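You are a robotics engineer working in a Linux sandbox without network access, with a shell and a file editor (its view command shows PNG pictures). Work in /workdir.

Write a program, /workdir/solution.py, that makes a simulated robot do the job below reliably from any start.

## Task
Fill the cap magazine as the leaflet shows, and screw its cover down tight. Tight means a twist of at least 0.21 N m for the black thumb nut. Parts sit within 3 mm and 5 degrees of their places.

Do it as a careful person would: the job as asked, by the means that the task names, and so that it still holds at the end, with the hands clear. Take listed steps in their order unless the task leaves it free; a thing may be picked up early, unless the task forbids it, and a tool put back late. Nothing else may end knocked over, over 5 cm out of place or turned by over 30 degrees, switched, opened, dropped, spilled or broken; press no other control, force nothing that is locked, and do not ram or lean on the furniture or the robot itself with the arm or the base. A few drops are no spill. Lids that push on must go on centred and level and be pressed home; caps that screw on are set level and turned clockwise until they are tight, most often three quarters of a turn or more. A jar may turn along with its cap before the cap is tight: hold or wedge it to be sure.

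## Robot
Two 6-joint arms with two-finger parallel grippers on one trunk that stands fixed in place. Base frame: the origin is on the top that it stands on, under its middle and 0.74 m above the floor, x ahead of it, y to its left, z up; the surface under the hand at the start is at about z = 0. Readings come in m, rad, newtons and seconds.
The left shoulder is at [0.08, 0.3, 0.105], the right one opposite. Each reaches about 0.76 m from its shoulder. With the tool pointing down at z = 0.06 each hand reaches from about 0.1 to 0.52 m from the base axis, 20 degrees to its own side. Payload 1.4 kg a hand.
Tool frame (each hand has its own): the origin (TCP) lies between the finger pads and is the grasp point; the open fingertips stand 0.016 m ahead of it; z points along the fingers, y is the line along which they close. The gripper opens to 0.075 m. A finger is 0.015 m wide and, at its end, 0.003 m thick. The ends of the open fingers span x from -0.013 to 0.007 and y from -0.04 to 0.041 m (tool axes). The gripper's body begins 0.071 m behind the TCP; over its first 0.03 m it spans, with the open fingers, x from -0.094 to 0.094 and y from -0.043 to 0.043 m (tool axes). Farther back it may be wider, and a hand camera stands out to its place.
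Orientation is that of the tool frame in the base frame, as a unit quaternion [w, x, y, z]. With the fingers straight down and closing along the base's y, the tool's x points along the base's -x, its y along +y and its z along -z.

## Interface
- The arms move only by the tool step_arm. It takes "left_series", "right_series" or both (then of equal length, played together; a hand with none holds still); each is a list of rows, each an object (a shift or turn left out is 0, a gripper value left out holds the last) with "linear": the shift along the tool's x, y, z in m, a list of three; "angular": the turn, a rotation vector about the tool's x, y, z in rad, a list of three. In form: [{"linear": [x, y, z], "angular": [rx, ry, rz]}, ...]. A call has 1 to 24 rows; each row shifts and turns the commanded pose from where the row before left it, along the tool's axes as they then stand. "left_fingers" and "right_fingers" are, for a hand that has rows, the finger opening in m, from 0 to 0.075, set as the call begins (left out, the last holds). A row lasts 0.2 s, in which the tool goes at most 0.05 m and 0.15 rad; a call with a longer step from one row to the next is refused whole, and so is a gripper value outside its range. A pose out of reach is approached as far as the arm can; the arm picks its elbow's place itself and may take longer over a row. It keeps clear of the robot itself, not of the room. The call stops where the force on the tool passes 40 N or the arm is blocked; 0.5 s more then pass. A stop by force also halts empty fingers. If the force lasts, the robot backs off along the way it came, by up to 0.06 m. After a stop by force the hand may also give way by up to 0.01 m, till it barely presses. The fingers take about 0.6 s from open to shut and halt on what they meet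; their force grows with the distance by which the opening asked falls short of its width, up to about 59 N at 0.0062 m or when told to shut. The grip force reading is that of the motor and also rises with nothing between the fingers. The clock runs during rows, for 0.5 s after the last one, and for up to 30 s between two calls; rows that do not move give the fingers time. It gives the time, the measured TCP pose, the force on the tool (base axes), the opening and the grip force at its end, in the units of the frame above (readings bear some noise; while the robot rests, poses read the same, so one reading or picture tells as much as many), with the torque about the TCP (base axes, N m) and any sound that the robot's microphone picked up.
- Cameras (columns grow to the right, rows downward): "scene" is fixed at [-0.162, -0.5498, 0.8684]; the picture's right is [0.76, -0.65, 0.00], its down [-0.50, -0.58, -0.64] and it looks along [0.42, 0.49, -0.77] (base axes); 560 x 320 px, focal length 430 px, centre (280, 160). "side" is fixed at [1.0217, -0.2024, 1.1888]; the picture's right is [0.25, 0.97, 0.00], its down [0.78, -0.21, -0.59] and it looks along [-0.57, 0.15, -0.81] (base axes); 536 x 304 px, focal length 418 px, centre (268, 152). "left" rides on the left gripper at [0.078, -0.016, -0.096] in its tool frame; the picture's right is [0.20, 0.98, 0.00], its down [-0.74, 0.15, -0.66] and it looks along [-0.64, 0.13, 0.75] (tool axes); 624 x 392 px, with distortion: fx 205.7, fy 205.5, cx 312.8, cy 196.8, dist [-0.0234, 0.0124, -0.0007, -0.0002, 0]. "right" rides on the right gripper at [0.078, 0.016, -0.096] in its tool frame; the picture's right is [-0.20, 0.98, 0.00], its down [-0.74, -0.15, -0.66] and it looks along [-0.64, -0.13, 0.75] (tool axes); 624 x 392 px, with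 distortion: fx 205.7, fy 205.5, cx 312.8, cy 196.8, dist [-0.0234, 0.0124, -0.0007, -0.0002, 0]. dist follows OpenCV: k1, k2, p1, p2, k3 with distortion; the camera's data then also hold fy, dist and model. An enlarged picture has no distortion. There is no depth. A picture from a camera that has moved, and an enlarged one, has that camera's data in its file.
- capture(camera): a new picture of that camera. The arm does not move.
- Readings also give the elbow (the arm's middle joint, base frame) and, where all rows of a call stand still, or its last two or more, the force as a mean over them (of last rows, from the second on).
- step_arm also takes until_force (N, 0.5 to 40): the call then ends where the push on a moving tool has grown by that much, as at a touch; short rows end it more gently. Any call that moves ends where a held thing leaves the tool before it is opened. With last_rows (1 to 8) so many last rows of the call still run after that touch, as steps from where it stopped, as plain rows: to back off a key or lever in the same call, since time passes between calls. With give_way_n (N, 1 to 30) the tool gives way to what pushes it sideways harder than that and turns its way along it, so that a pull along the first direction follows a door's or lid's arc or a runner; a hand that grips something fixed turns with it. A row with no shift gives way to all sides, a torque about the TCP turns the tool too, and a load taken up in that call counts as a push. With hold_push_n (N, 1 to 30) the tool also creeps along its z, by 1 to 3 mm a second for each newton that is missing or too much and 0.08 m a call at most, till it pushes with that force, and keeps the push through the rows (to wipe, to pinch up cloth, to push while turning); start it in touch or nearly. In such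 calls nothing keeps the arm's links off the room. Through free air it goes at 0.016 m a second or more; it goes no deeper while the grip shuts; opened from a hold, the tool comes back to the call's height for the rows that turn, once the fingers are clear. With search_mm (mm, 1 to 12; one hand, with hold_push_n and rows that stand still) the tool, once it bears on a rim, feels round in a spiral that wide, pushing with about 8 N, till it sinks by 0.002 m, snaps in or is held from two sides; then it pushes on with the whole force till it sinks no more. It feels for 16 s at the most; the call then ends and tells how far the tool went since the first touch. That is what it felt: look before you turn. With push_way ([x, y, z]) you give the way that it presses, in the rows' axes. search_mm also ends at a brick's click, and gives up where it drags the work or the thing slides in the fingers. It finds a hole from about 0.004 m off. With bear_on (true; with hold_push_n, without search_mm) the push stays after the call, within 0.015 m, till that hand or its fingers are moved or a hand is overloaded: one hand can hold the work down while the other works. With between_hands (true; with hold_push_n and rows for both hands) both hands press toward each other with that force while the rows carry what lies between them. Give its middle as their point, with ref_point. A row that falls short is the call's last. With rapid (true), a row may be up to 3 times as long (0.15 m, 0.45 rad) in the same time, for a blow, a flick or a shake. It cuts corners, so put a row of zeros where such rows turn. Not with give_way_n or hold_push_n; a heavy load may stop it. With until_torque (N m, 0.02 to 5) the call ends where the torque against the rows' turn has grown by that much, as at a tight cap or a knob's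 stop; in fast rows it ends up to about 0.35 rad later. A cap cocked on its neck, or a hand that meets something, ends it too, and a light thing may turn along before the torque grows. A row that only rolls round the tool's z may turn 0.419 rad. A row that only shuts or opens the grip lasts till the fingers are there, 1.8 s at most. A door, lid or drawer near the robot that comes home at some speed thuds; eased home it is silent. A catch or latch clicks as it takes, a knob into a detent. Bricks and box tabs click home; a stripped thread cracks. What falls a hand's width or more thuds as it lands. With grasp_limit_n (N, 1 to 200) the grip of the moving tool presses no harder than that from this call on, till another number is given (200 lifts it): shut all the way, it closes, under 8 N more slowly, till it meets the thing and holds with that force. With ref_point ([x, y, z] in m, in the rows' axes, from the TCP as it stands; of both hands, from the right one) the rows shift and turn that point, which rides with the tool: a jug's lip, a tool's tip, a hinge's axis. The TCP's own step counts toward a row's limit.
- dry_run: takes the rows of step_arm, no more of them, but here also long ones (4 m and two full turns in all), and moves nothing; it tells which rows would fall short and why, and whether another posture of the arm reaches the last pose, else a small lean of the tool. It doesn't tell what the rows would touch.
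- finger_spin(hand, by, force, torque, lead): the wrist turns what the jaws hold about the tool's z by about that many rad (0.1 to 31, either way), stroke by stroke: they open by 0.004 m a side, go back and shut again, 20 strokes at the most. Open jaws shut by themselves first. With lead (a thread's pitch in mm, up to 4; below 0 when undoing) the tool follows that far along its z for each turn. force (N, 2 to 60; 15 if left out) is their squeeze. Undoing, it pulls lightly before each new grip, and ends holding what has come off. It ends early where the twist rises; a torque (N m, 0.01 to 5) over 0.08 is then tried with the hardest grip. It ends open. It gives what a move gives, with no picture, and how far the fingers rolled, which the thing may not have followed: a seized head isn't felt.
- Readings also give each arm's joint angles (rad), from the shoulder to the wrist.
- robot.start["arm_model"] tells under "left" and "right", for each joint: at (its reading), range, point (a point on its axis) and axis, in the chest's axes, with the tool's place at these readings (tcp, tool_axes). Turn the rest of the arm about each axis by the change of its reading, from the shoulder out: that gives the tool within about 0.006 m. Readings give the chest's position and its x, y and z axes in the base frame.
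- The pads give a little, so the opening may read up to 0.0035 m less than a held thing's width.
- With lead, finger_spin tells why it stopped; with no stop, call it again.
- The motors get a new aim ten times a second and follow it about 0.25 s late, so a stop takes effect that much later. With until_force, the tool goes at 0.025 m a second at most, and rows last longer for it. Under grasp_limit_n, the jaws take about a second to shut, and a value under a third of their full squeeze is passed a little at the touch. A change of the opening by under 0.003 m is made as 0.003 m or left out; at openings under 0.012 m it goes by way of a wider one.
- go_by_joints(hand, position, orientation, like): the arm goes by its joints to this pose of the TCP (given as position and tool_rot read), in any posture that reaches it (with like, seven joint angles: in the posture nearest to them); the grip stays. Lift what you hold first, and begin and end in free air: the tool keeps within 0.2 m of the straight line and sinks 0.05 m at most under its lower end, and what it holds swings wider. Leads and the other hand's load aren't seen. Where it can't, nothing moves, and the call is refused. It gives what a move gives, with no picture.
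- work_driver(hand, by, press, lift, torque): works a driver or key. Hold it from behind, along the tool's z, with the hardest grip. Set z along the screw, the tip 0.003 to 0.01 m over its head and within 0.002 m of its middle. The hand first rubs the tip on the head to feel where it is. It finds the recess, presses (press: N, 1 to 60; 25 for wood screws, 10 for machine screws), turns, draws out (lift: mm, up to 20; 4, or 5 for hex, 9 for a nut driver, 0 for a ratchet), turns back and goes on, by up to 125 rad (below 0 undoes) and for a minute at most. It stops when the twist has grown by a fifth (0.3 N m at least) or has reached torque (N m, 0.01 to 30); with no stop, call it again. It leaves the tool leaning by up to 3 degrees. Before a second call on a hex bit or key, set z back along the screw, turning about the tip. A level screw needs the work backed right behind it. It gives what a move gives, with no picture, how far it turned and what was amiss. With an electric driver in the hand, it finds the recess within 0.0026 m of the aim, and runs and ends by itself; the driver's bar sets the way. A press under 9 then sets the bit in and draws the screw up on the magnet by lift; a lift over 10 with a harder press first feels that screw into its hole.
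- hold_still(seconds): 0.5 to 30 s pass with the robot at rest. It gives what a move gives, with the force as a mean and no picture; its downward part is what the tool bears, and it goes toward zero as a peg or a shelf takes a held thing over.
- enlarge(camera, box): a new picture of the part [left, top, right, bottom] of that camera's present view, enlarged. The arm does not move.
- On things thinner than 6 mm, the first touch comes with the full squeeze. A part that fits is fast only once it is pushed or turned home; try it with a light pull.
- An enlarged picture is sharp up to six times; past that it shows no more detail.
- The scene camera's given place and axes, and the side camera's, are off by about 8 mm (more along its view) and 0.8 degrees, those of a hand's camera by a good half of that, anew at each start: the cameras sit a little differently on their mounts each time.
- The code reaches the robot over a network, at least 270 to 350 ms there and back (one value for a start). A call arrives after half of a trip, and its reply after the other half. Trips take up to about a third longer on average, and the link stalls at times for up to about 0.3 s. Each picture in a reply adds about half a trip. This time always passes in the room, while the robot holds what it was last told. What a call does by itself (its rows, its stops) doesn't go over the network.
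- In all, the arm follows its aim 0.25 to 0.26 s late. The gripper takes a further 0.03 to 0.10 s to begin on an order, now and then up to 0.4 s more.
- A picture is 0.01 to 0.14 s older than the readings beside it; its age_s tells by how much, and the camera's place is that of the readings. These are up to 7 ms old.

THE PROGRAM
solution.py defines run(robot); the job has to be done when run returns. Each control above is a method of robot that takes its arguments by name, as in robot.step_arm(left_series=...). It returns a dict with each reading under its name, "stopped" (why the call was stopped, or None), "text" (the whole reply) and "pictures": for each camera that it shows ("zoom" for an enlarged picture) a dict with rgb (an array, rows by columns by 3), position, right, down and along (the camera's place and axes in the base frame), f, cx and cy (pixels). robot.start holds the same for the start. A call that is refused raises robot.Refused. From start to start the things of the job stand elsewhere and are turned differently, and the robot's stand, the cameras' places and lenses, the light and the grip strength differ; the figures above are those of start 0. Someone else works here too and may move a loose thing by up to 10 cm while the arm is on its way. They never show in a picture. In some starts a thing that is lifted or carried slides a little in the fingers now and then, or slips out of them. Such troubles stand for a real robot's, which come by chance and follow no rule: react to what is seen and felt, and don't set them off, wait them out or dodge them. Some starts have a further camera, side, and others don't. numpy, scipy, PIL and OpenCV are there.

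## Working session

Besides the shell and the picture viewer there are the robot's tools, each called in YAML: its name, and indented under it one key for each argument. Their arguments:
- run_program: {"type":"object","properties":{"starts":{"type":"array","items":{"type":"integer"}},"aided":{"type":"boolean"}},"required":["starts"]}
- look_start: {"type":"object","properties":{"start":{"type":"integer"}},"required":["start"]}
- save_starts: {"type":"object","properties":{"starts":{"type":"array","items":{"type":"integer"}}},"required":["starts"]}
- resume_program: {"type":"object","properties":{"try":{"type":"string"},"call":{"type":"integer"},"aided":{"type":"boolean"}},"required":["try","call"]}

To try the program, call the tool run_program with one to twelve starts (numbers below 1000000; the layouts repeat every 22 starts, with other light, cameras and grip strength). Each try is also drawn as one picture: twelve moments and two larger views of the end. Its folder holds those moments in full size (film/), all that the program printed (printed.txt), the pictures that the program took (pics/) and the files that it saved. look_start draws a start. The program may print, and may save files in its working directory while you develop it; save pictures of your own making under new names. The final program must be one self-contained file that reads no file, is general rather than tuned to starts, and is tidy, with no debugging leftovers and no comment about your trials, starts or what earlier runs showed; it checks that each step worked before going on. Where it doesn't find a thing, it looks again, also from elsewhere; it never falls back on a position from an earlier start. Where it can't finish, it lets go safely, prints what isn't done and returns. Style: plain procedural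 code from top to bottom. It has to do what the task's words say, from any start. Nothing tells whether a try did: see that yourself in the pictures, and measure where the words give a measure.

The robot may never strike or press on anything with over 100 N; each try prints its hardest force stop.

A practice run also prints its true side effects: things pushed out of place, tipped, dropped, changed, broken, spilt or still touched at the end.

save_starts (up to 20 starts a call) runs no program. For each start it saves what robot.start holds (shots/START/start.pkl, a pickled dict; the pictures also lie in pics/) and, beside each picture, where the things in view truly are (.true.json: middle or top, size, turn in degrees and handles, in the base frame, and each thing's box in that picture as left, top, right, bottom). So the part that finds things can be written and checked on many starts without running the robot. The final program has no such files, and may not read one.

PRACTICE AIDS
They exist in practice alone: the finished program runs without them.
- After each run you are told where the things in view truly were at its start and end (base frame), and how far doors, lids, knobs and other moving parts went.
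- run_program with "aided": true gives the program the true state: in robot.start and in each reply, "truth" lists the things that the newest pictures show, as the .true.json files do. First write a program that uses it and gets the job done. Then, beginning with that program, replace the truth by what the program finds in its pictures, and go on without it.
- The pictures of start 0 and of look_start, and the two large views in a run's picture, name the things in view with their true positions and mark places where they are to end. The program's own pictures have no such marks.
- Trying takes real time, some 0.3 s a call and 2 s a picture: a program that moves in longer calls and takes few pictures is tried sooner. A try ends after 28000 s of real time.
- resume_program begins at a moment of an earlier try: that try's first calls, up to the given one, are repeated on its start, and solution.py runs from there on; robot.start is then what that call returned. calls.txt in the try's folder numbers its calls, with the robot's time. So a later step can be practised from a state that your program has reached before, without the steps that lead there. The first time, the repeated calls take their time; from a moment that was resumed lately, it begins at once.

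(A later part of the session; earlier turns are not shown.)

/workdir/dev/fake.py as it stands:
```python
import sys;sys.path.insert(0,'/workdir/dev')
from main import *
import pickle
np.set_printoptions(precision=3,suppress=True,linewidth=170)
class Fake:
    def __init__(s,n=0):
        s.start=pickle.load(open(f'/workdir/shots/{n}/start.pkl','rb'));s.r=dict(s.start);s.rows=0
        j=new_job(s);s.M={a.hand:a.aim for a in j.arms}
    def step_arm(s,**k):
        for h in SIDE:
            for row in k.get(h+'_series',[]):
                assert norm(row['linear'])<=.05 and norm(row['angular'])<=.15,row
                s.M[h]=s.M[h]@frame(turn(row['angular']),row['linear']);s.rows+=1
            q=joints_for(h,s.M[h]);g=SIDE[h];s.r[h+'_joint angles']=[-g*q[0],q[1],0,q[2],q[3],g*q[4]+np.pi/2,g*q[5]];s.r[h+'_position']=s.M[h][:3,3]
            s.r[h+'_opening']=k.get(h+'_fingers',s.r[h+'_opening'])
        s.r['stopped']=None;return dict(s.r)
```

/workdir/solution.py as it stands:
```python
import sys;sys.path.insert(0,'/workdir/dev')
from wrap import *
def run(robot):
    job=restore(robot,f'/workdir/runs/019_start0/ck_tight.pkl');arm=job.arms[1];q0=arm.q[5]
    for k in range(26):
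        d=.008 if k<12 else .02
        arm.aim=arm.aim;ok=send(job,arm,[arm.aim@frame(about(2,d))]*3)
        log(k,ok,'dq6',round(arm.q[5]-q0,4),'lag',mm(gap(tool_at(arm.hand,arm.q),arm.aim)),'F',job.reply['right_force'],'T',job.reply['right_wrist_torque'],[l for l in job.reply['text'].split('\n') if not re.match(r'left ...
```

```bash
cd /workdir && ls runs runs/019_start0 runs/020_start0; cat runs/019_start0/out.txt | cut -c1-260 | head -90; cat runs/020_start0/out.txt | cut -c1-200
```

```text
runs:
001_start0
004_start4
005_start0
006_start0
006_start1
006_start19
007_start0
008_start0
010_start10
010_start13
010_start3
010_start8
011_start0
011_start10
011_start3
011_start8
012_start0
013_start0
014_start0
015_start0
016_start0
017_start0
018_start0
019_start0
020_start0

runs/019_start0:
calls.txt
ck_tight.pkl
film
film.png
ims.pkl
out.txt
pics
printed.txt
rec.pkl
solution.py

runs/020_start0:
calls.txt
film
film.png
out.txt
printed.txt
solution.py
[702 0] [[ 0.895  0.303  1.604  1.285 -0.047  1.396]
 [ 0.85   0.428  1.433  1.336 -0.044  0.641]
 [ 0.765  0.478  1.36   1.359 -0.039 -0.073]
 [ 0.68   0.426  1.438  1.331 -0.036 -0.788]
 [ 0.636  0.3    1.611  1.279 -0.035 -1.544]]
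[705 848] hover h [-0.8 -0.3 11.4] q6 1.395 lag [  1.3  -1.2  -0.2  -4.9   0.8 -12.3] F [0.0, 0.4, 0.5] T [-0.04, -0.02, 0.03] op 28.8 59.3
[706 849] down h [-0.8 -0.1  7.1] q6 1.393 lag [  2.1  -1.   -4.3  -4.4   0.6 -10.5] F [-0.6, -1.2, 2.0] T [-0.05, 0.12, 0.08] op 28.5 59.2
[707 851]  part True h [ 0.1 -0.4  6.8] q6 0.646 lag [  2.1  -0.6  -4.   -7.4   2.2 -14.5] F [-2.3, -1.8, 2.6] T [0.03, -0.07, 0.09] op 28.5 59.0
[708 853]  part True h [ 0.3 -0.3  7. ] q6 -0.075 lag [  1.8  -0.3  -4.5  -4.4   5.3 -13.9] F [3.1, 2.7, 3.6] T [0.01, 0.12, 0.12] op 28.5 59.2
[709 855]  part True h [ 0.5 -0.6  6.9] q6 -0.785 lag [  1.3   0.3  -4.6  -4.4   1.3 -13.8] F [6.0, 3.6, 5.7] T [-0.13, 0.15, 0.11] op 28.5 58.7
[710 857]  part True h [-0.5 -0.2  6.7] q6 -1.548 lag [  1.8   0.4  -4.5  -3.3   0.6 -11. ] F [4.3, 1.6, 4.3] T [-0.06, 0.15, 0.07] op 28.5 58.8
[712 859]   open h [-0.  -0.1  5.7] q6 -1.552 lag [ 1.3  0.4 -0.6 -0.9 -3.1 -5.9] F [-0.6, -1.2, 0.5] T [-0.04, 0.0, 0.01] op 41.5 0.1
[714 859]    TRUTH [{'name': 'black thumb nut', 'centre': [0.3, -0.062, 0.078], 'size': [0.03, 0.03, 0.015], 'yaw': 34.0, 'tilt': 0, 'foot_top_z': [0.07, 0.085]}]
[718 869]   shut h [-0.9  0.1  6.6] q6 1.4 lag [-0.1 -1.   3.2 -4.  -6.1 -2.6] F [0.4, 0.9, -0.2] T [-0.12, 0.11, -0.01] op 28.5 59.4
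[719 875] stroke 1 True h [ 0.4 -1.4  6.4] q6 -1.541 lag [ -0.4   0.2   2.7  11.3  -1.2 -11.3] F [5.9, 4.3, 2.5] T [-0.09, 0.1, 0.02] op 28.5 59.2
[720 877]   open h [-0.1 -0.4  6. ] q6 -1.543 lag [  0.   -0.8   3.1   7.7  -1.6 -10.6] F [2.0, 0.6, 0.5] T [-0.07, 0.01, 0.05] op 41.5 0.1
[722 877]    TRUTH [{'name': 'black thumb nut', 'centre': [0.3, -0.062, 0.077], 'size': [0.03, 0.03, 0.015], 'yaw': -149.0, 'tilt': 0, 'foot_top_z': [0.07, 0.085]}]
[725 886]   shut h [-0.6 -0.7  6.4] q6 1.398 lag [-0.3 -0.8  3.2 -5.5 -3.7 -0.4] F [1.9, 2.3, 0.4] T [-0.14, 0.18, -0.02] op 28.5 58.6
[726 892] stroke 2 True h [-0.7  0.   5.9] q6 -1.532 lag [  0.4  -1.    2.8   6.5  -7.1 -19.3] F [1.8, 1.8, 0.6] T [0.23, -0.1, 0.1] op 28.5 59.0
[727 893]   open h [-0.1  0.1  6.2] q6 -1.541 lag [-0.1 -1.1  2.6  2.2 -2.  -8.9] F [1.2, 1.1, -0.3] T [0.01, 0.01, 0.05] op 41.5 0.1
[729 893]    TRUTH [{'name': 'black thumb nut', 'centre': [0.3, -0.062, 0.076], 'size': [0.03, 0.03, 0.015], 'yaw': 29.0, 'tilt': 0, 'foot_top_z': [0.069, 0.084]}]
[732 902]   shut h [-1.2  0.4  5.6] q6 1.398 lag [ 0.  -2.1  1.8 -2.4 -2.4 -3.3] F [0.9, 2.0, 0.0] T [-0.13, 0.12, 0.0] op 28.5 59.2
[733 908] stroke 3 True h [ 0.8 -1.6  5.1] q6 -1.531 lag [ -0.7  -0.6   1.9   4.7  -4.4 -15. ] F [2.4, 3.0, 1.5] T [-0.04, -0.01, 0.1] op 28.5 59.2
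[734 909]   open h [ 0.4 -1.4  4.8] q6 -1.531 lag [ -0.3  -0.8   2.2   6.   -3.8 -16.9] F [1.7, 0.8, 0.0] T [0.01, 0.04, 0.05] op 41.5 0.0
[736 909]    TRUTH [{'name': 'black thumb nut', 'centre': [0.3, -0.062, 0.076], 'size': [0.03, 0.03, 0.015], 'yaw': -153.0, 'tilt': 0, 'foot_top_z': [0.068, 0.083]}]
[741 920]   shut h [-0.9 -0.1  6.2] q6 1.396 lag [ 1.5 -2.9  2.9 -3.8 -4.2 -3.3] F [0.6, 1.5, -0.4] T [-0.11, 0.05, -0.03] op 28.5 59.2
[742 926] stroke 4 True h [ 0.2 -1.1  5.6] q6 -1.531 lag [  1.3  -1.9   1.6   1.7 -10.3 -15.2] F [6.0, 4.2, 2.7] T [0.05, 0.14, 0.08] op 28.5 59.2
[743 927]   open h [ 0.7 -1.8  5.5] q6 -1.531 lag [  0.8  -1.2   1.8   1.7 -11.9 -11.9] F [0.1, 0.0, -0.8] T [-0.03, 0.01, 0.03] op 42.5 0.1
[745 927]    TRUTH [{'name': 'black thumb nut', 'centre': [0.3, -0.062, 0.075], 'size': [0.03, 0.03, 0.015], 'yaw': 25.0, 'tilt': 0, 'foot_top_z': [0.068, 0.083]}]
[748 936]   shut h [-0.5 -0.7  5.8] q6 1.4 lag [-0.7 -1.6  1.6  1.9 -1.7 -4.4] F [-0.1, -1.2, 0.2] T [0.03, -0.1, 0.01] op 28.5 58.7
[749 942] stroke 5 True h [-1.1  0.1  5. ] q6 -1.539 lag [  0.3  -1.8   1.4   6.1  -5.9 -12.9] F [-4.2, -3.5, -1.0] T [0.13, -0.08, 0.1] op 28.5 59.2
[750 943]   open h [-0.4 -0.2  5.2] q6 -1.541 lag [-0.4 -1.5  1.3  5.  -5.6 -8.3] F [0.8, -0.3, 0.3] T [-0.05, 0.06, -0.01] op 42.5 0.1
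[752 943]    TRUTH [{'name': 'black thumb nut', 'centre': [0.3, -0.062, 0.075], 'size': [0.03, 0.03, 0.015], 'yaw': -159.0, 'tilt': 0, 'foot_top_z': [0.067, 0.082]}]
[755 952]   shut h [-0.5 -0.7  5.9] q6 1.395 lag [-0.7 -0.9  1.  -5.  -5.7 -1.2] F [-0.7, -1.6, 0.2] T [0.1, -0.12, 0.02] op 28.5 59.0
[756 958] stroke 6 True h [-1.1  0.3  4.7] q6 -1.541 lag [  0.3  -1.4   0.5   4.6  -4.8 -12.3] F [-2.5, -3.5, -0.3] T [0.15, -0.07, 0.11] op 28.5 59.2
[757 960]   open h [-0.6 -0.2  4.7] q6 -1.541 lag [-0.1 -0.8  0.5  3.8 -5.7 -9.7] F [0.4, -0.1, -0.2] T [-0.02, 0.03, 0.01] op 41.5 0.0
[759 960]    TRUTH [{'name': 'black thumb nut', 'centre': [0.3, -0.062, 0.074], 'size': [0.03, 0.03, 0.015], 'yaw': 18.0, 'tilt': 0, 'foot_top_z': [0.066, 0.081]}]
[764 971]   shut h [-0.9 -0.5  5. ] q6 1.395 lag [-0.7 -3.3  2.5 -2.7  0.7 -0.3] F [-1.3, -1.0, -1.1] T [0.17, -0.14, -0.02] op 28.5 59.5
[765 976] stroke 7 True h [ 0.3 -1.3  4.1] q6 -1.524 lag [ -1.1  -2.1   2.3   0.6  -8.7 -16.6] F [-0.3, -1.0, 0.2] T [0.14, -0.26, 0.09] op 28.5 59.3
[766 978]   open h [ 0.6 -1.4  4.2] q6 -1.524 lag [ -1.3  -2.    2.2   0.6  -8.2 -15.9] F [1.4, 0.3, 0.1] T [-0.02, 0.04, 0.04] op 41.5 0.1
[768 978]    TRUTH [{'name': 'black thumb nut', 'centre': [0.3, -0.062, 0.073], 'size': [0.03, 0.03, 0.015], 'yaw': -163.0, 'tilt': 0, 'foot_top_z': [0.066, 0.081]}]
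[772 988]   shut h [-1.1 -0.3  3.7] q6 1.393 lag [-1.4 -3.4  1.7  0.5 -1.6 -0.1] F [-0.2, -1.0, 0.9] T [0.09, -0.07, 0.01] op 28.5 59.2
[773 995] stroke 8 True h [ 0.  -0.9  3.2] q6 -1.529 lag [ -1.4  -2.6   1.9   3.   -4.3 -14.5] F [1.7, 1.9, 1.9] T [-0.12, 0.09, 0.08] op 28.5 58.5
[774 996]   open h [-0.3 -0.4  3.1] q6 -1.534 lag [ -1.1  -3.    2.    3.6  -4.4 -11.2] F [1.2, 1.1, 0.8] T [-0.01, 0.02, 0.02] op 41.5 0.0
[776 996]    TRUTH [{'name': 'black thumb nut', 'centre': [0.3, -0.062, 0.073], 'size': [0.03, 0.03, 0.015], 'yaw': 16.0, 'tilt': 0, 'foot_top_z': [0.065, 0.08]}]
[779 1005]   shut h [-1.  -0.3  3.3] q6 1.4 lag [-1.4 -2.6  2.4 -1.8 -5.5 -2.9] F [1.5, -0.4, -0.8] T [-0.02, 0.1, -0.04] op 28.5 58.8
[780 1011] STOP step_arm stopped in row 24 (right hand): the torque grew by the amount asked; the commanded pose is now the measured one
[780 1011] stroke 9 False h [-0.2 -0.9  2.5] q6 -1.47 lag [0. 0. 0. 0. 0. 0.] F [-0.8, -1.0, -0.2] T [-0.08, 0.08, -0.08] op 28.5 59.5
[780 1011] CHECKPOINT tight 780
[782 1011]    TRUTH [{'name': 'black thumb nut', 'centre': [0.3, -0.062, 0.072], 'size': [0.03, 0.03, 0.015], 'yaw': -159.0, 'tilt': 0, 'foot_top_z': [0.065, 0.08]}]
[781 1012] 0 True dq6 0.0001 lag [ 0.2  0.  -0.2 -1.3 -1.8 -7.4] F [-0.4, 0.7, 0.1] T [0.01, -0.05, 0.0] ["right joints allow a turn about the tool's z of: [0.524, -3.665]"]
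[782 1014] 1 True dq6 0.0001 lag [  0.2   0.   -0.2  -1.4  -2.4 -15.4] F [0.7, -0.3, -0.1] T [-0.02, -0.02, 0.02] ["right joints allow a turn about the tool's z of: [0.524, -3.665]"]
[783 1015] 2 True dq6 -0.0007 lag [ -0.1   0.   -0.1  -1.9  -1.9 -22.2] F [0.7, 1.5, 1.0] T [-0.04, 0.02, 0.04] ["right joints allow a turn about the tool's z of: [0.524, -3.665]"]
[784 1016] 3 True dq6 -0.0027 lag [ -0.2   0.1  -0.1  -1.7  -2.4 -27.9] F [0.9, 0.4, 0.8] T [-0.04, 0.0, 0.09] ["right joints allow a turn about the tool's z of: [0.524, -3.665]"]
[785 1018] 4 True dq6 -0.0029 lag [ -0.2   0.2  -0.2  -1.3  -3.4 -35.6] F [-0.4, 0.5, 0.3] T [-0.01, -0.04, 0.12] ["right joints allow a turn about the tool's z of: [0.524, -3.665]"]
[786 1019] 5 True dq6 -0.0049 lag [ -0.   -0.   -0.1  -1.4  -4.2 -42.1] F [0.0, -0.1, 0.1] T [0.06, -0.12, 0.23] ["right joints allow a turn about the tool's z of: [0.524, -3.665]"]
[787 1020] 6 True dq6 -0.0069 lag [ -0.1   0.2  -0.1  -1.3  -4.6 -47.5] F [1.6, 0.9, 1.3] T [0.07, -0.04, 0.21] ["right joints allow a turn about the tool's z of: [0.524, -3.665]"]
[788 1022] 7 True dq6 -0.0099 lag [  0.    0.1  -0.1  -1.4  -5.  -52.8] F [1.3, 0.6, 2.1] T [0.1, -0.05, 0.25] ["right joints allow a turn about the tool's z of: [0.524, -3.665]"]
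[789 1023] 8 True dq6 -0.0209 lag [ -0.1   0.1   0.   -3.3  -2.1 -49.6] F [2.1, 1.2, 1.3] T [-0.04, 0.01, 0.28] ["right joints allow a turn about the tool's z of: [0.349, -3.665]"]
[790 1025] 9 True dq6 -0.0239 lag [  0.2  -0.1  -0.1  -3.5  -2.5 -55.3] F [1.5, -0.2, 1.6] T [0.02, -0.14, 0.27] ["right joints allow a turn about the tool's z of: [0.349, -3.84]"]
[791 1026] 10 True dq6 -0.0329 lag [  0.1  -0.   -0.   -3.   -3.  -54. ] F [2.3, -0.4, 2.1] T [0.25, -0.21, 0.31] ["right joints allow a turn about the tool's z of: [0.349, -3.84]"]
[792 1028] 11 True dq6 -0.0398 lag [ -0.    0.    0.   -2.5  -3.5 -54.8] F [1.8, 0.5, 1.7] T [0.13, -0.19, 0.34] ["right joints allow a turn about the tool's z of: [0.349, -3.84]"]
[793 1029] 12 True dq6 -0.0517 lag [ -0.   -0.    0.   -2.2  -4.6 -62.8] F [1.5, 0.3, 1.5] T [0.2, -0.22, 0.33] ["right joints allow a turn about the tool's z of: [0.349, -3.84]"]
[794 1030] 13 True dq6 -0.075 lag [ -0.    0.1   0.   -1.2  -5.4 -59.3] F [3.3, 0.6, 1.4] T [0.15, -0.09, 0.35] ["right joints allow a turn about the tool's z of: [0.349, -3.84]"]
[795 1032] 14 True dq6 -0.0939 lag [ -0.1   0.2   0.2  -5.8   0.5 -59.8] F [0.7, 0.0, 0.6] T [0.19, -0.22, 0.39] ["right joints allow a turn about the tool's z of: [0.349, -3.84]"]
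[796 1033] 15 True dq6 -0.1078 lag [ -0.3   0.3   0.3  -5.   -0.7 -65.4] F [2.1, 0.7, 0.5] T [0.2, -0.23, 0.36] ["right joints allow a turn about the tool's z of: [0.349, -3.84]"]
[797 1035] 16 True dq6 -0.1218 lag [ -0.3   0.3   0.3  -4.6  -1.7 -71.4] F [2.3, 1.0, 1.2] T [0.09, -0.24, 0.44] ["right joints allow a turn about the tool's z of: [0.349, -3.84]"]
[798 1036] 17 True dq6 -0.1459 lag [ -0.6   0.5   0.6  -2.5  -1.  -67.6] F [2.1, 1.2, 1.8] T [0.06, -0.17, 0.4] ["right joints allow a turn about the tool's z of: [0.349, -3.84]"]
[799 1038] 18 True dq6 -0.174 lag [ -0.5   0.7   0.7  -1.9   0.4 -59.8] F [2.3, 1.1, 1.6] T [-0.02, -0.1, 0.32] ["right joints allow a turn about the tool's z of: [0.349, -3.84]"]
[800 1039] 19 True dq6 -0.2019 lag [ -0.4   0.6   0.7  -0.    1.4 -53.5] F [2.1, 0.6, 1.8] T [0.04, -0.04, 0.35] ["right joints allow a turn about the tool's z of: [0.175, -4.014]"]
[801 1040] 20 True dq6 -0.221 lag [ -0.3   0.5   0.7   1.6  -0.3 -55.5] F [2.0, 0.1, 0.6] T [0.07, -0.09, 0.3] ["right joints allow a turn about the tool's z of: [0.175, -4.014]"]
[802 1042] 21 True dq6 -0.237 lag [ -0.5   0.7   0.8   2.3  -2.4 -58.7] F [2.2, 0.2, 1.4] T [0.13, -0.13, 0.33] ["right joints allow a turn about the tool's z of: [0.175, -4.014]"]
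[803 1043] 22 True dq6 -0.268 lag [ -0.3   0.6   0.9  -0.8   0.5 -48.2] F [1.8, -0.4, 0.7] T [0.06, -0.08, 0.31] ["right joints allow a turn about the tool's z of: [0.175, -4.014]"]
[804 1045] 23 True dq6 -0.284 lag [ -0.3   0.6   1.    1.5  -0.6 -53.3] F [1.2, 0.2, 2.4] T [0.05, -0.08, 0.34] ["right joints allow a turn about the tool's z of: [0.175, -4.014]"]
[805 1046] 24 True dq6 -0.3119 lag [ -0.2   0.5   0.9   0.3  -0.2 -45.8] F [2.7, 0.8, 1.5] T [-0.03, 0.04, 0.29] ["right joints allow a turn about the tool's z of: [0.175, -4.014]"]
[806 1048] 25 True dq6 -0.3279 lag [ -0.4   0.8   0.9   2.8  -2.2 -49.7] F [2.1, -0.5, 1.1] T [0.16, -0.13, 0.27] ["right joints allow a turn about the tool's z of: [0.175, -4.014]"]
```

View /workdir/start0/pics/000_scene.png

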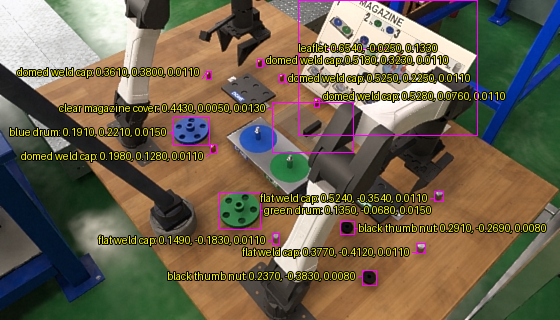

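```bash
cd /workdir && cat runs/019_start0/solution.py; cat runs/020_start0/printed.txt | head -30; cat dev/fake2.py | head -80; cat runs/016_start0/solution.py
```

```text
import sys;sys.path.insert(0,'/workdir/dev')
import wrap;wrap.trace(moves=False)
from wrap import *
def follow(job, arm, path, **options):
    lag = gap(tool_at(arm.hand, arm.q), arm.aim)
    return send(job, arm, [nudged(M, lag) for M in tool_at(arm.hand, readings_for(arm, np.array(path)))], **options)
def run(robot):
  job=restore(robot,f'/workdir/runs/018_start0/ck_lined.pkl');arm=job.arms[1];goal=job.goal
  def st(s): log(s,'h',mm(gap(goal,tool_pose(arm)@grip_i)[:3]),'q6',round(arm.q[5],3),'lag',mm(gap(tool_at(arm.hand,arm.q),arm.aim)),'F',job.reply['right_force'],'T',job.reply['right_wrist_torque'],'op',mm(arm.opening),job.reply['right_gripper_force'])
  def tr():
      p=close_up(job,arm,goal[:3,3]+.01*UP,.03);over(p,MODELS['nut'],goal,'')
      r=job.robot.capture(camera='right');log('   TRUTH',[t for t in r['truth'] if 'nut' in t['name'] and abs(t['centre'][1])<.1] if isinstance(r['truth'],list) else r['truth'])
  try:
    grip_i=arm.load.pose;grip=inv(grip_i);x,y,z=goal[:3,3];radial=np.arctan2(y+.3,x-.06)
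    grip=upright(0,0,0,-heading(grip@frame(DOWN)))@grip;grip_i=inv(grip)
    yaws=radial+np.linspace(1.6,-1.6,25)
    at=lambda yaw,h:upright(x,y,z+h,yaw)@grip
    log(readings_for(arm,np.array([at(a,.007) for a in yaws[::6]])))
    travel(job,arm,readings_for(arm,at(yaws[0],.025)));settle(job,arm,at(yaws[0],.011));st('hover')
    shift_to(job,arm,at(yaws[0],.003));st('down')
    h=(tool_pose(arm)@grip_i)[2,3]-z
    for k in range(12):
        if k==0:
            for j in range(4): ok=follow(job,arm,[at(a,h-.0002*(yaws[6*j]-a)) for a in yaws[6*j+1:6*j+7]],until_torque=.3);h=(tool_pose(arm)@grip_i)[2,3]-z;st(f' part {ok}')
        else: ok=follow(job,arm,[at(a,h-.0002*(yaws[0]-a)) for a in yaws[1:]],until_torque=.3);st(f'stroke {k} {ok}')
        h=(tool_pose(arm)@grip_i)[2,3]-z
        if not ok: job.h=h;job.grip=grip;checkpoint(job,'tight');tr();break
        ease_off(job,arm);set_fingers(job,arm,.042);st('  open');tr();arm.load=None
        follow(job,arm,[at(a,h) for a in yaws[-2::-1]]);settle(job,arm,at(yaws[0],h));set_fingers(job,arm,0);st('  shut')
  finally: dump()
from fake import *
import kin,json
def truth(n):
    T={}
    import glob
    for f in glob.glob(f'/workdir/shots/{n%22}/pics/*.true.json'):
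        d=json.load(open(f))
        for t in (d if isinstance(d,list) else d['things']): T[t['name'],tuple(t['centre'])]=t
    K={'blue drum':'blue','green drum':'green','domed weld cap':'dome','flat weld cap':'flat','clear magazine cover':'cover','black thumb nut':'nut','leaflet':'leaflet'}
    return [(K[t['name']],np.array(t['centre']),t['yaw']) for t in T.values() if t['name'] in K]
import sys;sys.path.insert(0,'/workdir/dev')
import wrap;wrap.trace()
from wrap import *
def run(robot):
  job=restore(robot,f'/workdir/runs/015_start0/ck_8.pkl')
  try:
    for k,kind in list(enumerate(['blue','green']+['dome']*5+['flat']*5+['cover']))[9:]:
        t=of_kind(job,kind,True)[0];holder,seats=seats_for(job,kind)
        plan=best_plan(job,t,spun(holder)@seats,max(HOVER,ENTRY[kind]+.02),job.arms);seat=inv(spun(holder))@plan.goal
        if not pick(job,t,plan) or not place(job,plan.arm,holder,seat,plan.rise): print('failed',k);return
        checkpoint(job,f'{k}')
  finally: dump()
```

```bash
cd /workdir && cat dev/fake.py | head -60; python3 - <<'E'
import json,glob
d=json.load(open('/workdir/shots/3/pics/'+sorted(f.split('/')[-1] for f in glob.glob('/workdir/shots/3/pics/*.true.json'))[0]))
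print(type(d), (d if isinstance(d,list) else d.keys()))
E
ls /tmp/*.py /tmp/*.pkl 2>/dev/null | head -80
```

```text
import sys;sys.path.insert(0,'/workdir/dev')
from main import *
import pickle
np.set_printoptions(precision=3,suppress=True,linewidth=170)
class Fake:
    def __init__(s,n=0):
        s.start=pickle.load(open(f'/workdir/shots/{n}/start.pkl','rb'));s.r=dict(s.start);s.rows=0
        j=new_job(s);s.M={a.hand:a.aim for a in j.arms}
    def step_arm(s,**k):
        for h in SIDE:
            for row in k.get(h+'_series',[]):
                assert norm(row['linear'])<=.05 and norm(row['angular'])<=.15,row
                s.M[h]=s.M[h]@frame(turn(row['angular']),row['linear']);s.rows+=1
            q=joints_for(h,s.M[h]);g=SIDE[h];s.r[h+'_joint angles']=[-g*q[0],q[1],0,q[2],q[3],g*q[4]+np.pi/2,g*q[5]];s.r[h+'_position']=s.M[h][:3,3]
            s.r[h+'_opening']=k.get(h+'_fingers',s.r[h+'_opening'])
        s.r['stopped']=None;return dict(s.r)
<class 'dict'> dict_keys(['time_s', 'things'])
/tmp/A.pkl
/tmp/S.pkl
/tmp/a.py
/tmp/b.py
/tmp/ba.py
/tmp/ba0.pkl
/tmp/c.py
/tmp/d.py
/tmp/dims.py
/tmp/dims2.py
/tmp/e.py
/tmp/f.py
/tmp/f2.py
/tmp/fing.pkl
/tmp/k.py
/tmp/lay.py
/tmp/magfits.pkl
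/tmp/mont.py
/tmp/o.py
/tmp/o2.py
/tmp/t.py
/tmp/v.py
```

```bash
cd /workdir && cat /tmp/lay.py; python3 - <<'E'
import json,glob,pickle
for f in sorted(glob.glob('/workdir/shots/3/pics/*.true.json'))[:2]:
    d=json.load(open(f));print(f);[print('  ',t) for t in d['things'][:30]]
m=pickle.load(open('/tmp/magfits.pkl','rb'));print(type(m),len(m))
E
```

```text
import pickle, numpy as np, json, glob, cv2
tiles=[]
for s in range(22):
    d=pickle.load(open(f'shots/{s}/start.pkl','rb'))
    th={}
    for f in glob.glob(f'shots/{s}/pics/*.true.json'):
        for t in json.load(open(f))['things']:
            th[(t['name'],tuple(t['centre']))]=t
    im=np.full((300,420,3),255,np.uint8)
    def P(x,y): return (int(210-y*280),int(260-x*280))
    for y in(.3,-.3):
        cv2.circle(im,P(.06,y),10,(0,0,0),1); cv2.circle(im,P(.06,y),int(.5*280),(200,200,200),1)
    cv2.circle(im,P(0,0),10,(0,0,0),1)
    cnt={}
    for t in th.values():
        n=t['name'];c=t['centre'];cnt[n]=cnt.get(n,0)+1
        col={'blue drum':(255,0,0),'green drum':(0,160,0),'domed weld cap':(0,100,255),'flat weld cap':(128,128,128),'black thumb nut':(0,0,0)}.get(n)
        if col: cv2.circle(im,P(*c[:2]),max(2,int(t['size'][0]*140)),col,-1)
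        else:
            a=np.radians(t['yaw']);u=np.array([np.cos(a),np.sin(a)]);v=np.array([-u[1],u[0]])
            pts=[P(*(np.array(c[:2])+i*u*t['size'][0]/2+j*v*t['size'][1]/2)) for i,j in((1,1),(1,-1),(-1,-1),(-1,1))]
            cv2.polylines(im,[np.array(pts)],True,(200,0,200),1)
    for h in('left','right'): cv2.drawMarker(im,P(*d[h+'_position'][:2]),(0,0,255),0,8)
    cv2.putText(im,str(s),(5,20),0,.7,(0,0,0),2); cv2.rectangle(im,(0,0),(419,299),(0,0,0),1)
    tiles.append(im)
    print(s,cnt, list(d['pictures']), [ (t['centre'],t['yaw']) for t in th.values() if 'cover' in t['name'] or 'leaf' in t['name']], set(t['tilt'] for t in th.values()), set((t['name'][:5],tuple(t['size'])) for t in th.values()) if s%7==0 else '')
tiles+= [tiles[0]*0]*2
cv2.imwrite('/tmp/m.png',np.vstack([np.hstack(tiles[i*4:i*4+4]) for i in range(6)]))
/workdir/shots/3/pics/000_left.true.json
   {'name': 'blue drum', 'centre': [0.238, -0.026, 0.015], 'size': [0.096, 0.096, 0.03], 'yaw': -143.0, 'tilt': 0, 'foot_top_z': [0.0, 0.03]}
   {'name': 'domed weld cap', 'centre': [0.559, 0.03, 0.011], 'size': [0.016, 0.016, 0.023], 'yaw': -52.0, 'tilt': 0, 'foot_top_z': [0.0, 0.023], 'box': [73, 191, 100, 209]}
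   {'name': 'domed weld cap', 'centre': [0.494, -0.028, 0.011], 'size': [0.016, 0.016, 0.023], 'yaw': -66.0, 'tilt': 0, 'foot_top_z': [0.0, 0.023], 'box': [-16, 132, 15, 154]}
   {'name': 'domed weld cap', 'centre': [0.495, -0.145, 0.011], 'size': [0.016, 0.016, 0.023], 'yaw': 8.0, 'tilt': 0, 'foot_top_z': [0.0, 0.023]}
   {'name': 'domed weld cap', 'centre': [0.434, 0.076, 0.011], 'size': [0.016, 0.016, 0.023], 'yaw': -165.0, 'tilt': 0, 'foot_top_z': [0.0, 0.023], 'box': [65, 102, 102, 124]}
   {'name': 'domed weld cap', 'centre': [0.11, -0.149, 0.011], 'size': [0.016, 0.016, 0.023], 'yaw': -157.0, 'tilt': 0, 'foot_top_z': [0.0, 0.023]}
   {'name': 'green drum', 'centre': [0.13, -0.44, 0.015], 'size': [0.096, 0.096, 0.03], 'yaw': 29.0, 'tilt': 0, 'foot_top_z': [0.0, 0.03]}
   {'name': 'flat weld cap', 'centre': [0.095, -0.679, 0.011], 'size': [0.016, 0.016, 0.023], 'yaw': 47.0, 'tilt': 0, 'foot_top_z': [0.0, 0.023]}
   {'name': 'flat weld cap', 'centre': [0.326, -0.603, 0.011], 'size': [0.016, 0.016, 0.023], 'yaw': 111.0, 'tilt': 0, 'foot_top_z': [0.0, 0.023]}
   {'name': 'flat weld cap', 'centre': [0.144, -0.631, 0.011], 'size': [0.016, 0.016, 0.023], 'yaw': -28.0, 'tilt': 0, 'foot_top_z': [0.0, 0.023]}
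   {'name': 'flat weld cap', 'centre': [0.429, -0.676, 0.011], 'size': [0.016, 0.016, 0.023], 'yaw': -86.0, 'tilt': 0, 'foot_top_z': [0.0, 0.023]}
   {'name': 'flat weld cap', 'centre': [0.257, -0.601, 0.011], 'size': [0.016, 0.016, 0.023], 'yaw': -117.0, 'tilt': 0, 'foot_top_z': [0.0, 0.023]}
   {'name': 'clear magazine cover', 'centre': [0.428, -0.321, 0.013], 'size': [0.23, 0.104, 0.026], 'yaw': -91.0, 'tilt': 0, 'foot_top_z': [0.0, 0.026]}
   {'name': 'black thumb nut', 'centre': [0.283, -0.487, 0.008], 'size': [0.03, 0.03, 0.015], 'yaw': -14.0, 'tilt': 0, 'foot_top_z': [0.0, 0.015]}
   {'name': 'black thumb nut', 'centre': [0.261, -0.725, 0.008], 'size': [0.03, 0.03, 0.015], 'yaw': -27.0, 'tilt': 0, 'foot_top_z': [0.0, 0.015]}
   {'name': 'leaflet', 'centre': [0.641, -0.249, 0.133], 'size': [0.42, 0.193, 0.265], 'yaw': -96.0, 'tilt': 0, 'foot_top_z': [0.0, 0.265], 'box': [-17, 180, 90, 280]}
/workdir/shots/3/pics/000_right.true.json
   {'name': 'blue drum', 'centre': [0.238, -0.026, 0.015], 'size': [0.096, 0.096, 0.03], 'yaw': -143.0, 'tilt': 0, 'foot_top_z': [0.0, 0.03]}
   {'name': 'domed weld cap', 'centre': [0.559, 0.03, 0.011], 'size': [0.016, 0.016, 0.023], 'yaw': -52.0, 'tilt': 0, 'foot_top_z': [0.0, 0.023], 'box': [580, 190, 616, 209]}
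   {'name': 'domed weld cap', 'centre': [0.494, -0.028, 0.011], 'size': [0.016, 0.016, 0.023], 'yaw': -66.0, 'tilt': 0, 'foot_top_z': [0.0, 0.023], 'box': [549, 151, 584, 171]}
   {'name': 'domed weld cap', 'centre': [0.495, -0.145, 0.011], 'size': [0.016, 0.016, 0.023], 'yaw': 8.0, 'tilt': 0, 'foot_top_z': [0.0, 0.023], 'box': [439, 171, 461, 190]}
   {'name': 'domed weld cap', 'centre': [0.434, 0.076, 0.011], 'size': [0.016, 0.016, 0.023], 'yaw': -165.0, 'tilt': 0, 'foot_top_z': [0.0, 0.023]}
   {'name': 'domed weld cap', 'centre': [0.11, -0.149, 0.011], 'size': [0.016, 0.016, 0.023], 'yaw': -157.0, 'tilt': 0, 'foot_top_z': [0.0, 0.023]}
   {'name': 'green drum', 'centre': [0.13, -0.44, 0.015], 'size': [0.096, 0.096, 0.03], 'yaw': 29.0, 'tilt': 0, 'foot_top_z': [0.0, 0.03]}
   {'name': 'flat weld cap', 'centre': [0.095, -0.679, 0.011], 'size': [0.016, 0.016, 0.023], 'yaw': 47.0, 'tilt': 0, 'foot_top_z': [0.0, 0.023]}
   {'name': 'flat weld cap', 'centre': [0.326, -0.603, 0.011], 'size': [0.016, 0.016, 0.023], 'yaw': 111.0, 'tilt': 0, 'foot_top_z': [0.0, 0.023], 'box': [-17, 111, 29, 133]}
   {'name': 'flat weld cap', 'centre': [0.144, -0.631, 0.011], 'size': [0.016, 0.016, 0.023], 'yaw': -28.0, 'tilt': 0, 'foot_top_z': [0.0, 0.023]}
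   {'name': 'flat weld cap', 'centre': [0.429, -0.676, 0.011], 'size': [0.016, 0.016, 0.023], 'yaw': -86.0, 'tilt': 0, 'foot_top_z': [0.0, 0.023], 'box': [35, 200, 65, 217]}
   {'name': 'flat weld cap', 'centre': [0.257, -0.601, 0.011], 'size': [0.016, 0.016, 0.023], 'yaw': -117.0, 'tilt': 0, 'foot_top_z': [0.0, 0.023]}
   {'name': 'clear magazine cover', 'centre': [0.428, -0.321, 0.013], 'size': [0.23, 0.104, 0.026], 'yaw': -91.0, 'tilt': 0, 'foot_top_z': [0.0, 0.026], 'box': [182, 84, 396, 201]}
   {'name': 'black thumb nut', 'centre': [0.283, -0.487, 0.008], 'size': [0.03, 0.03, 0.015], 'yaw': -14.0, 'tilt': 0, 'foot_top_z': [0.0, 0.015], 'box': [24, 16, 84, 65]}
   {'name': 'black thumb nut', 'centre': [0.261, -0.725, 0.008], 'size': [0.03, 0.03, 0.015], 'yaw': -27.0, 'tilt': 0, 'foot_top_z': [0.0, 0.015]}
   {'name': 'leaflet', 'centre': [0.641, -0.249, 0.133], 'size': [0.42, 0.193, 0.265], 'yaw': -96.0, 'tilt': 0, 'foot_top_z': [0.0, 0.265], 'box': [207, 209, 651, 408]}
<class 'list'> 28
```

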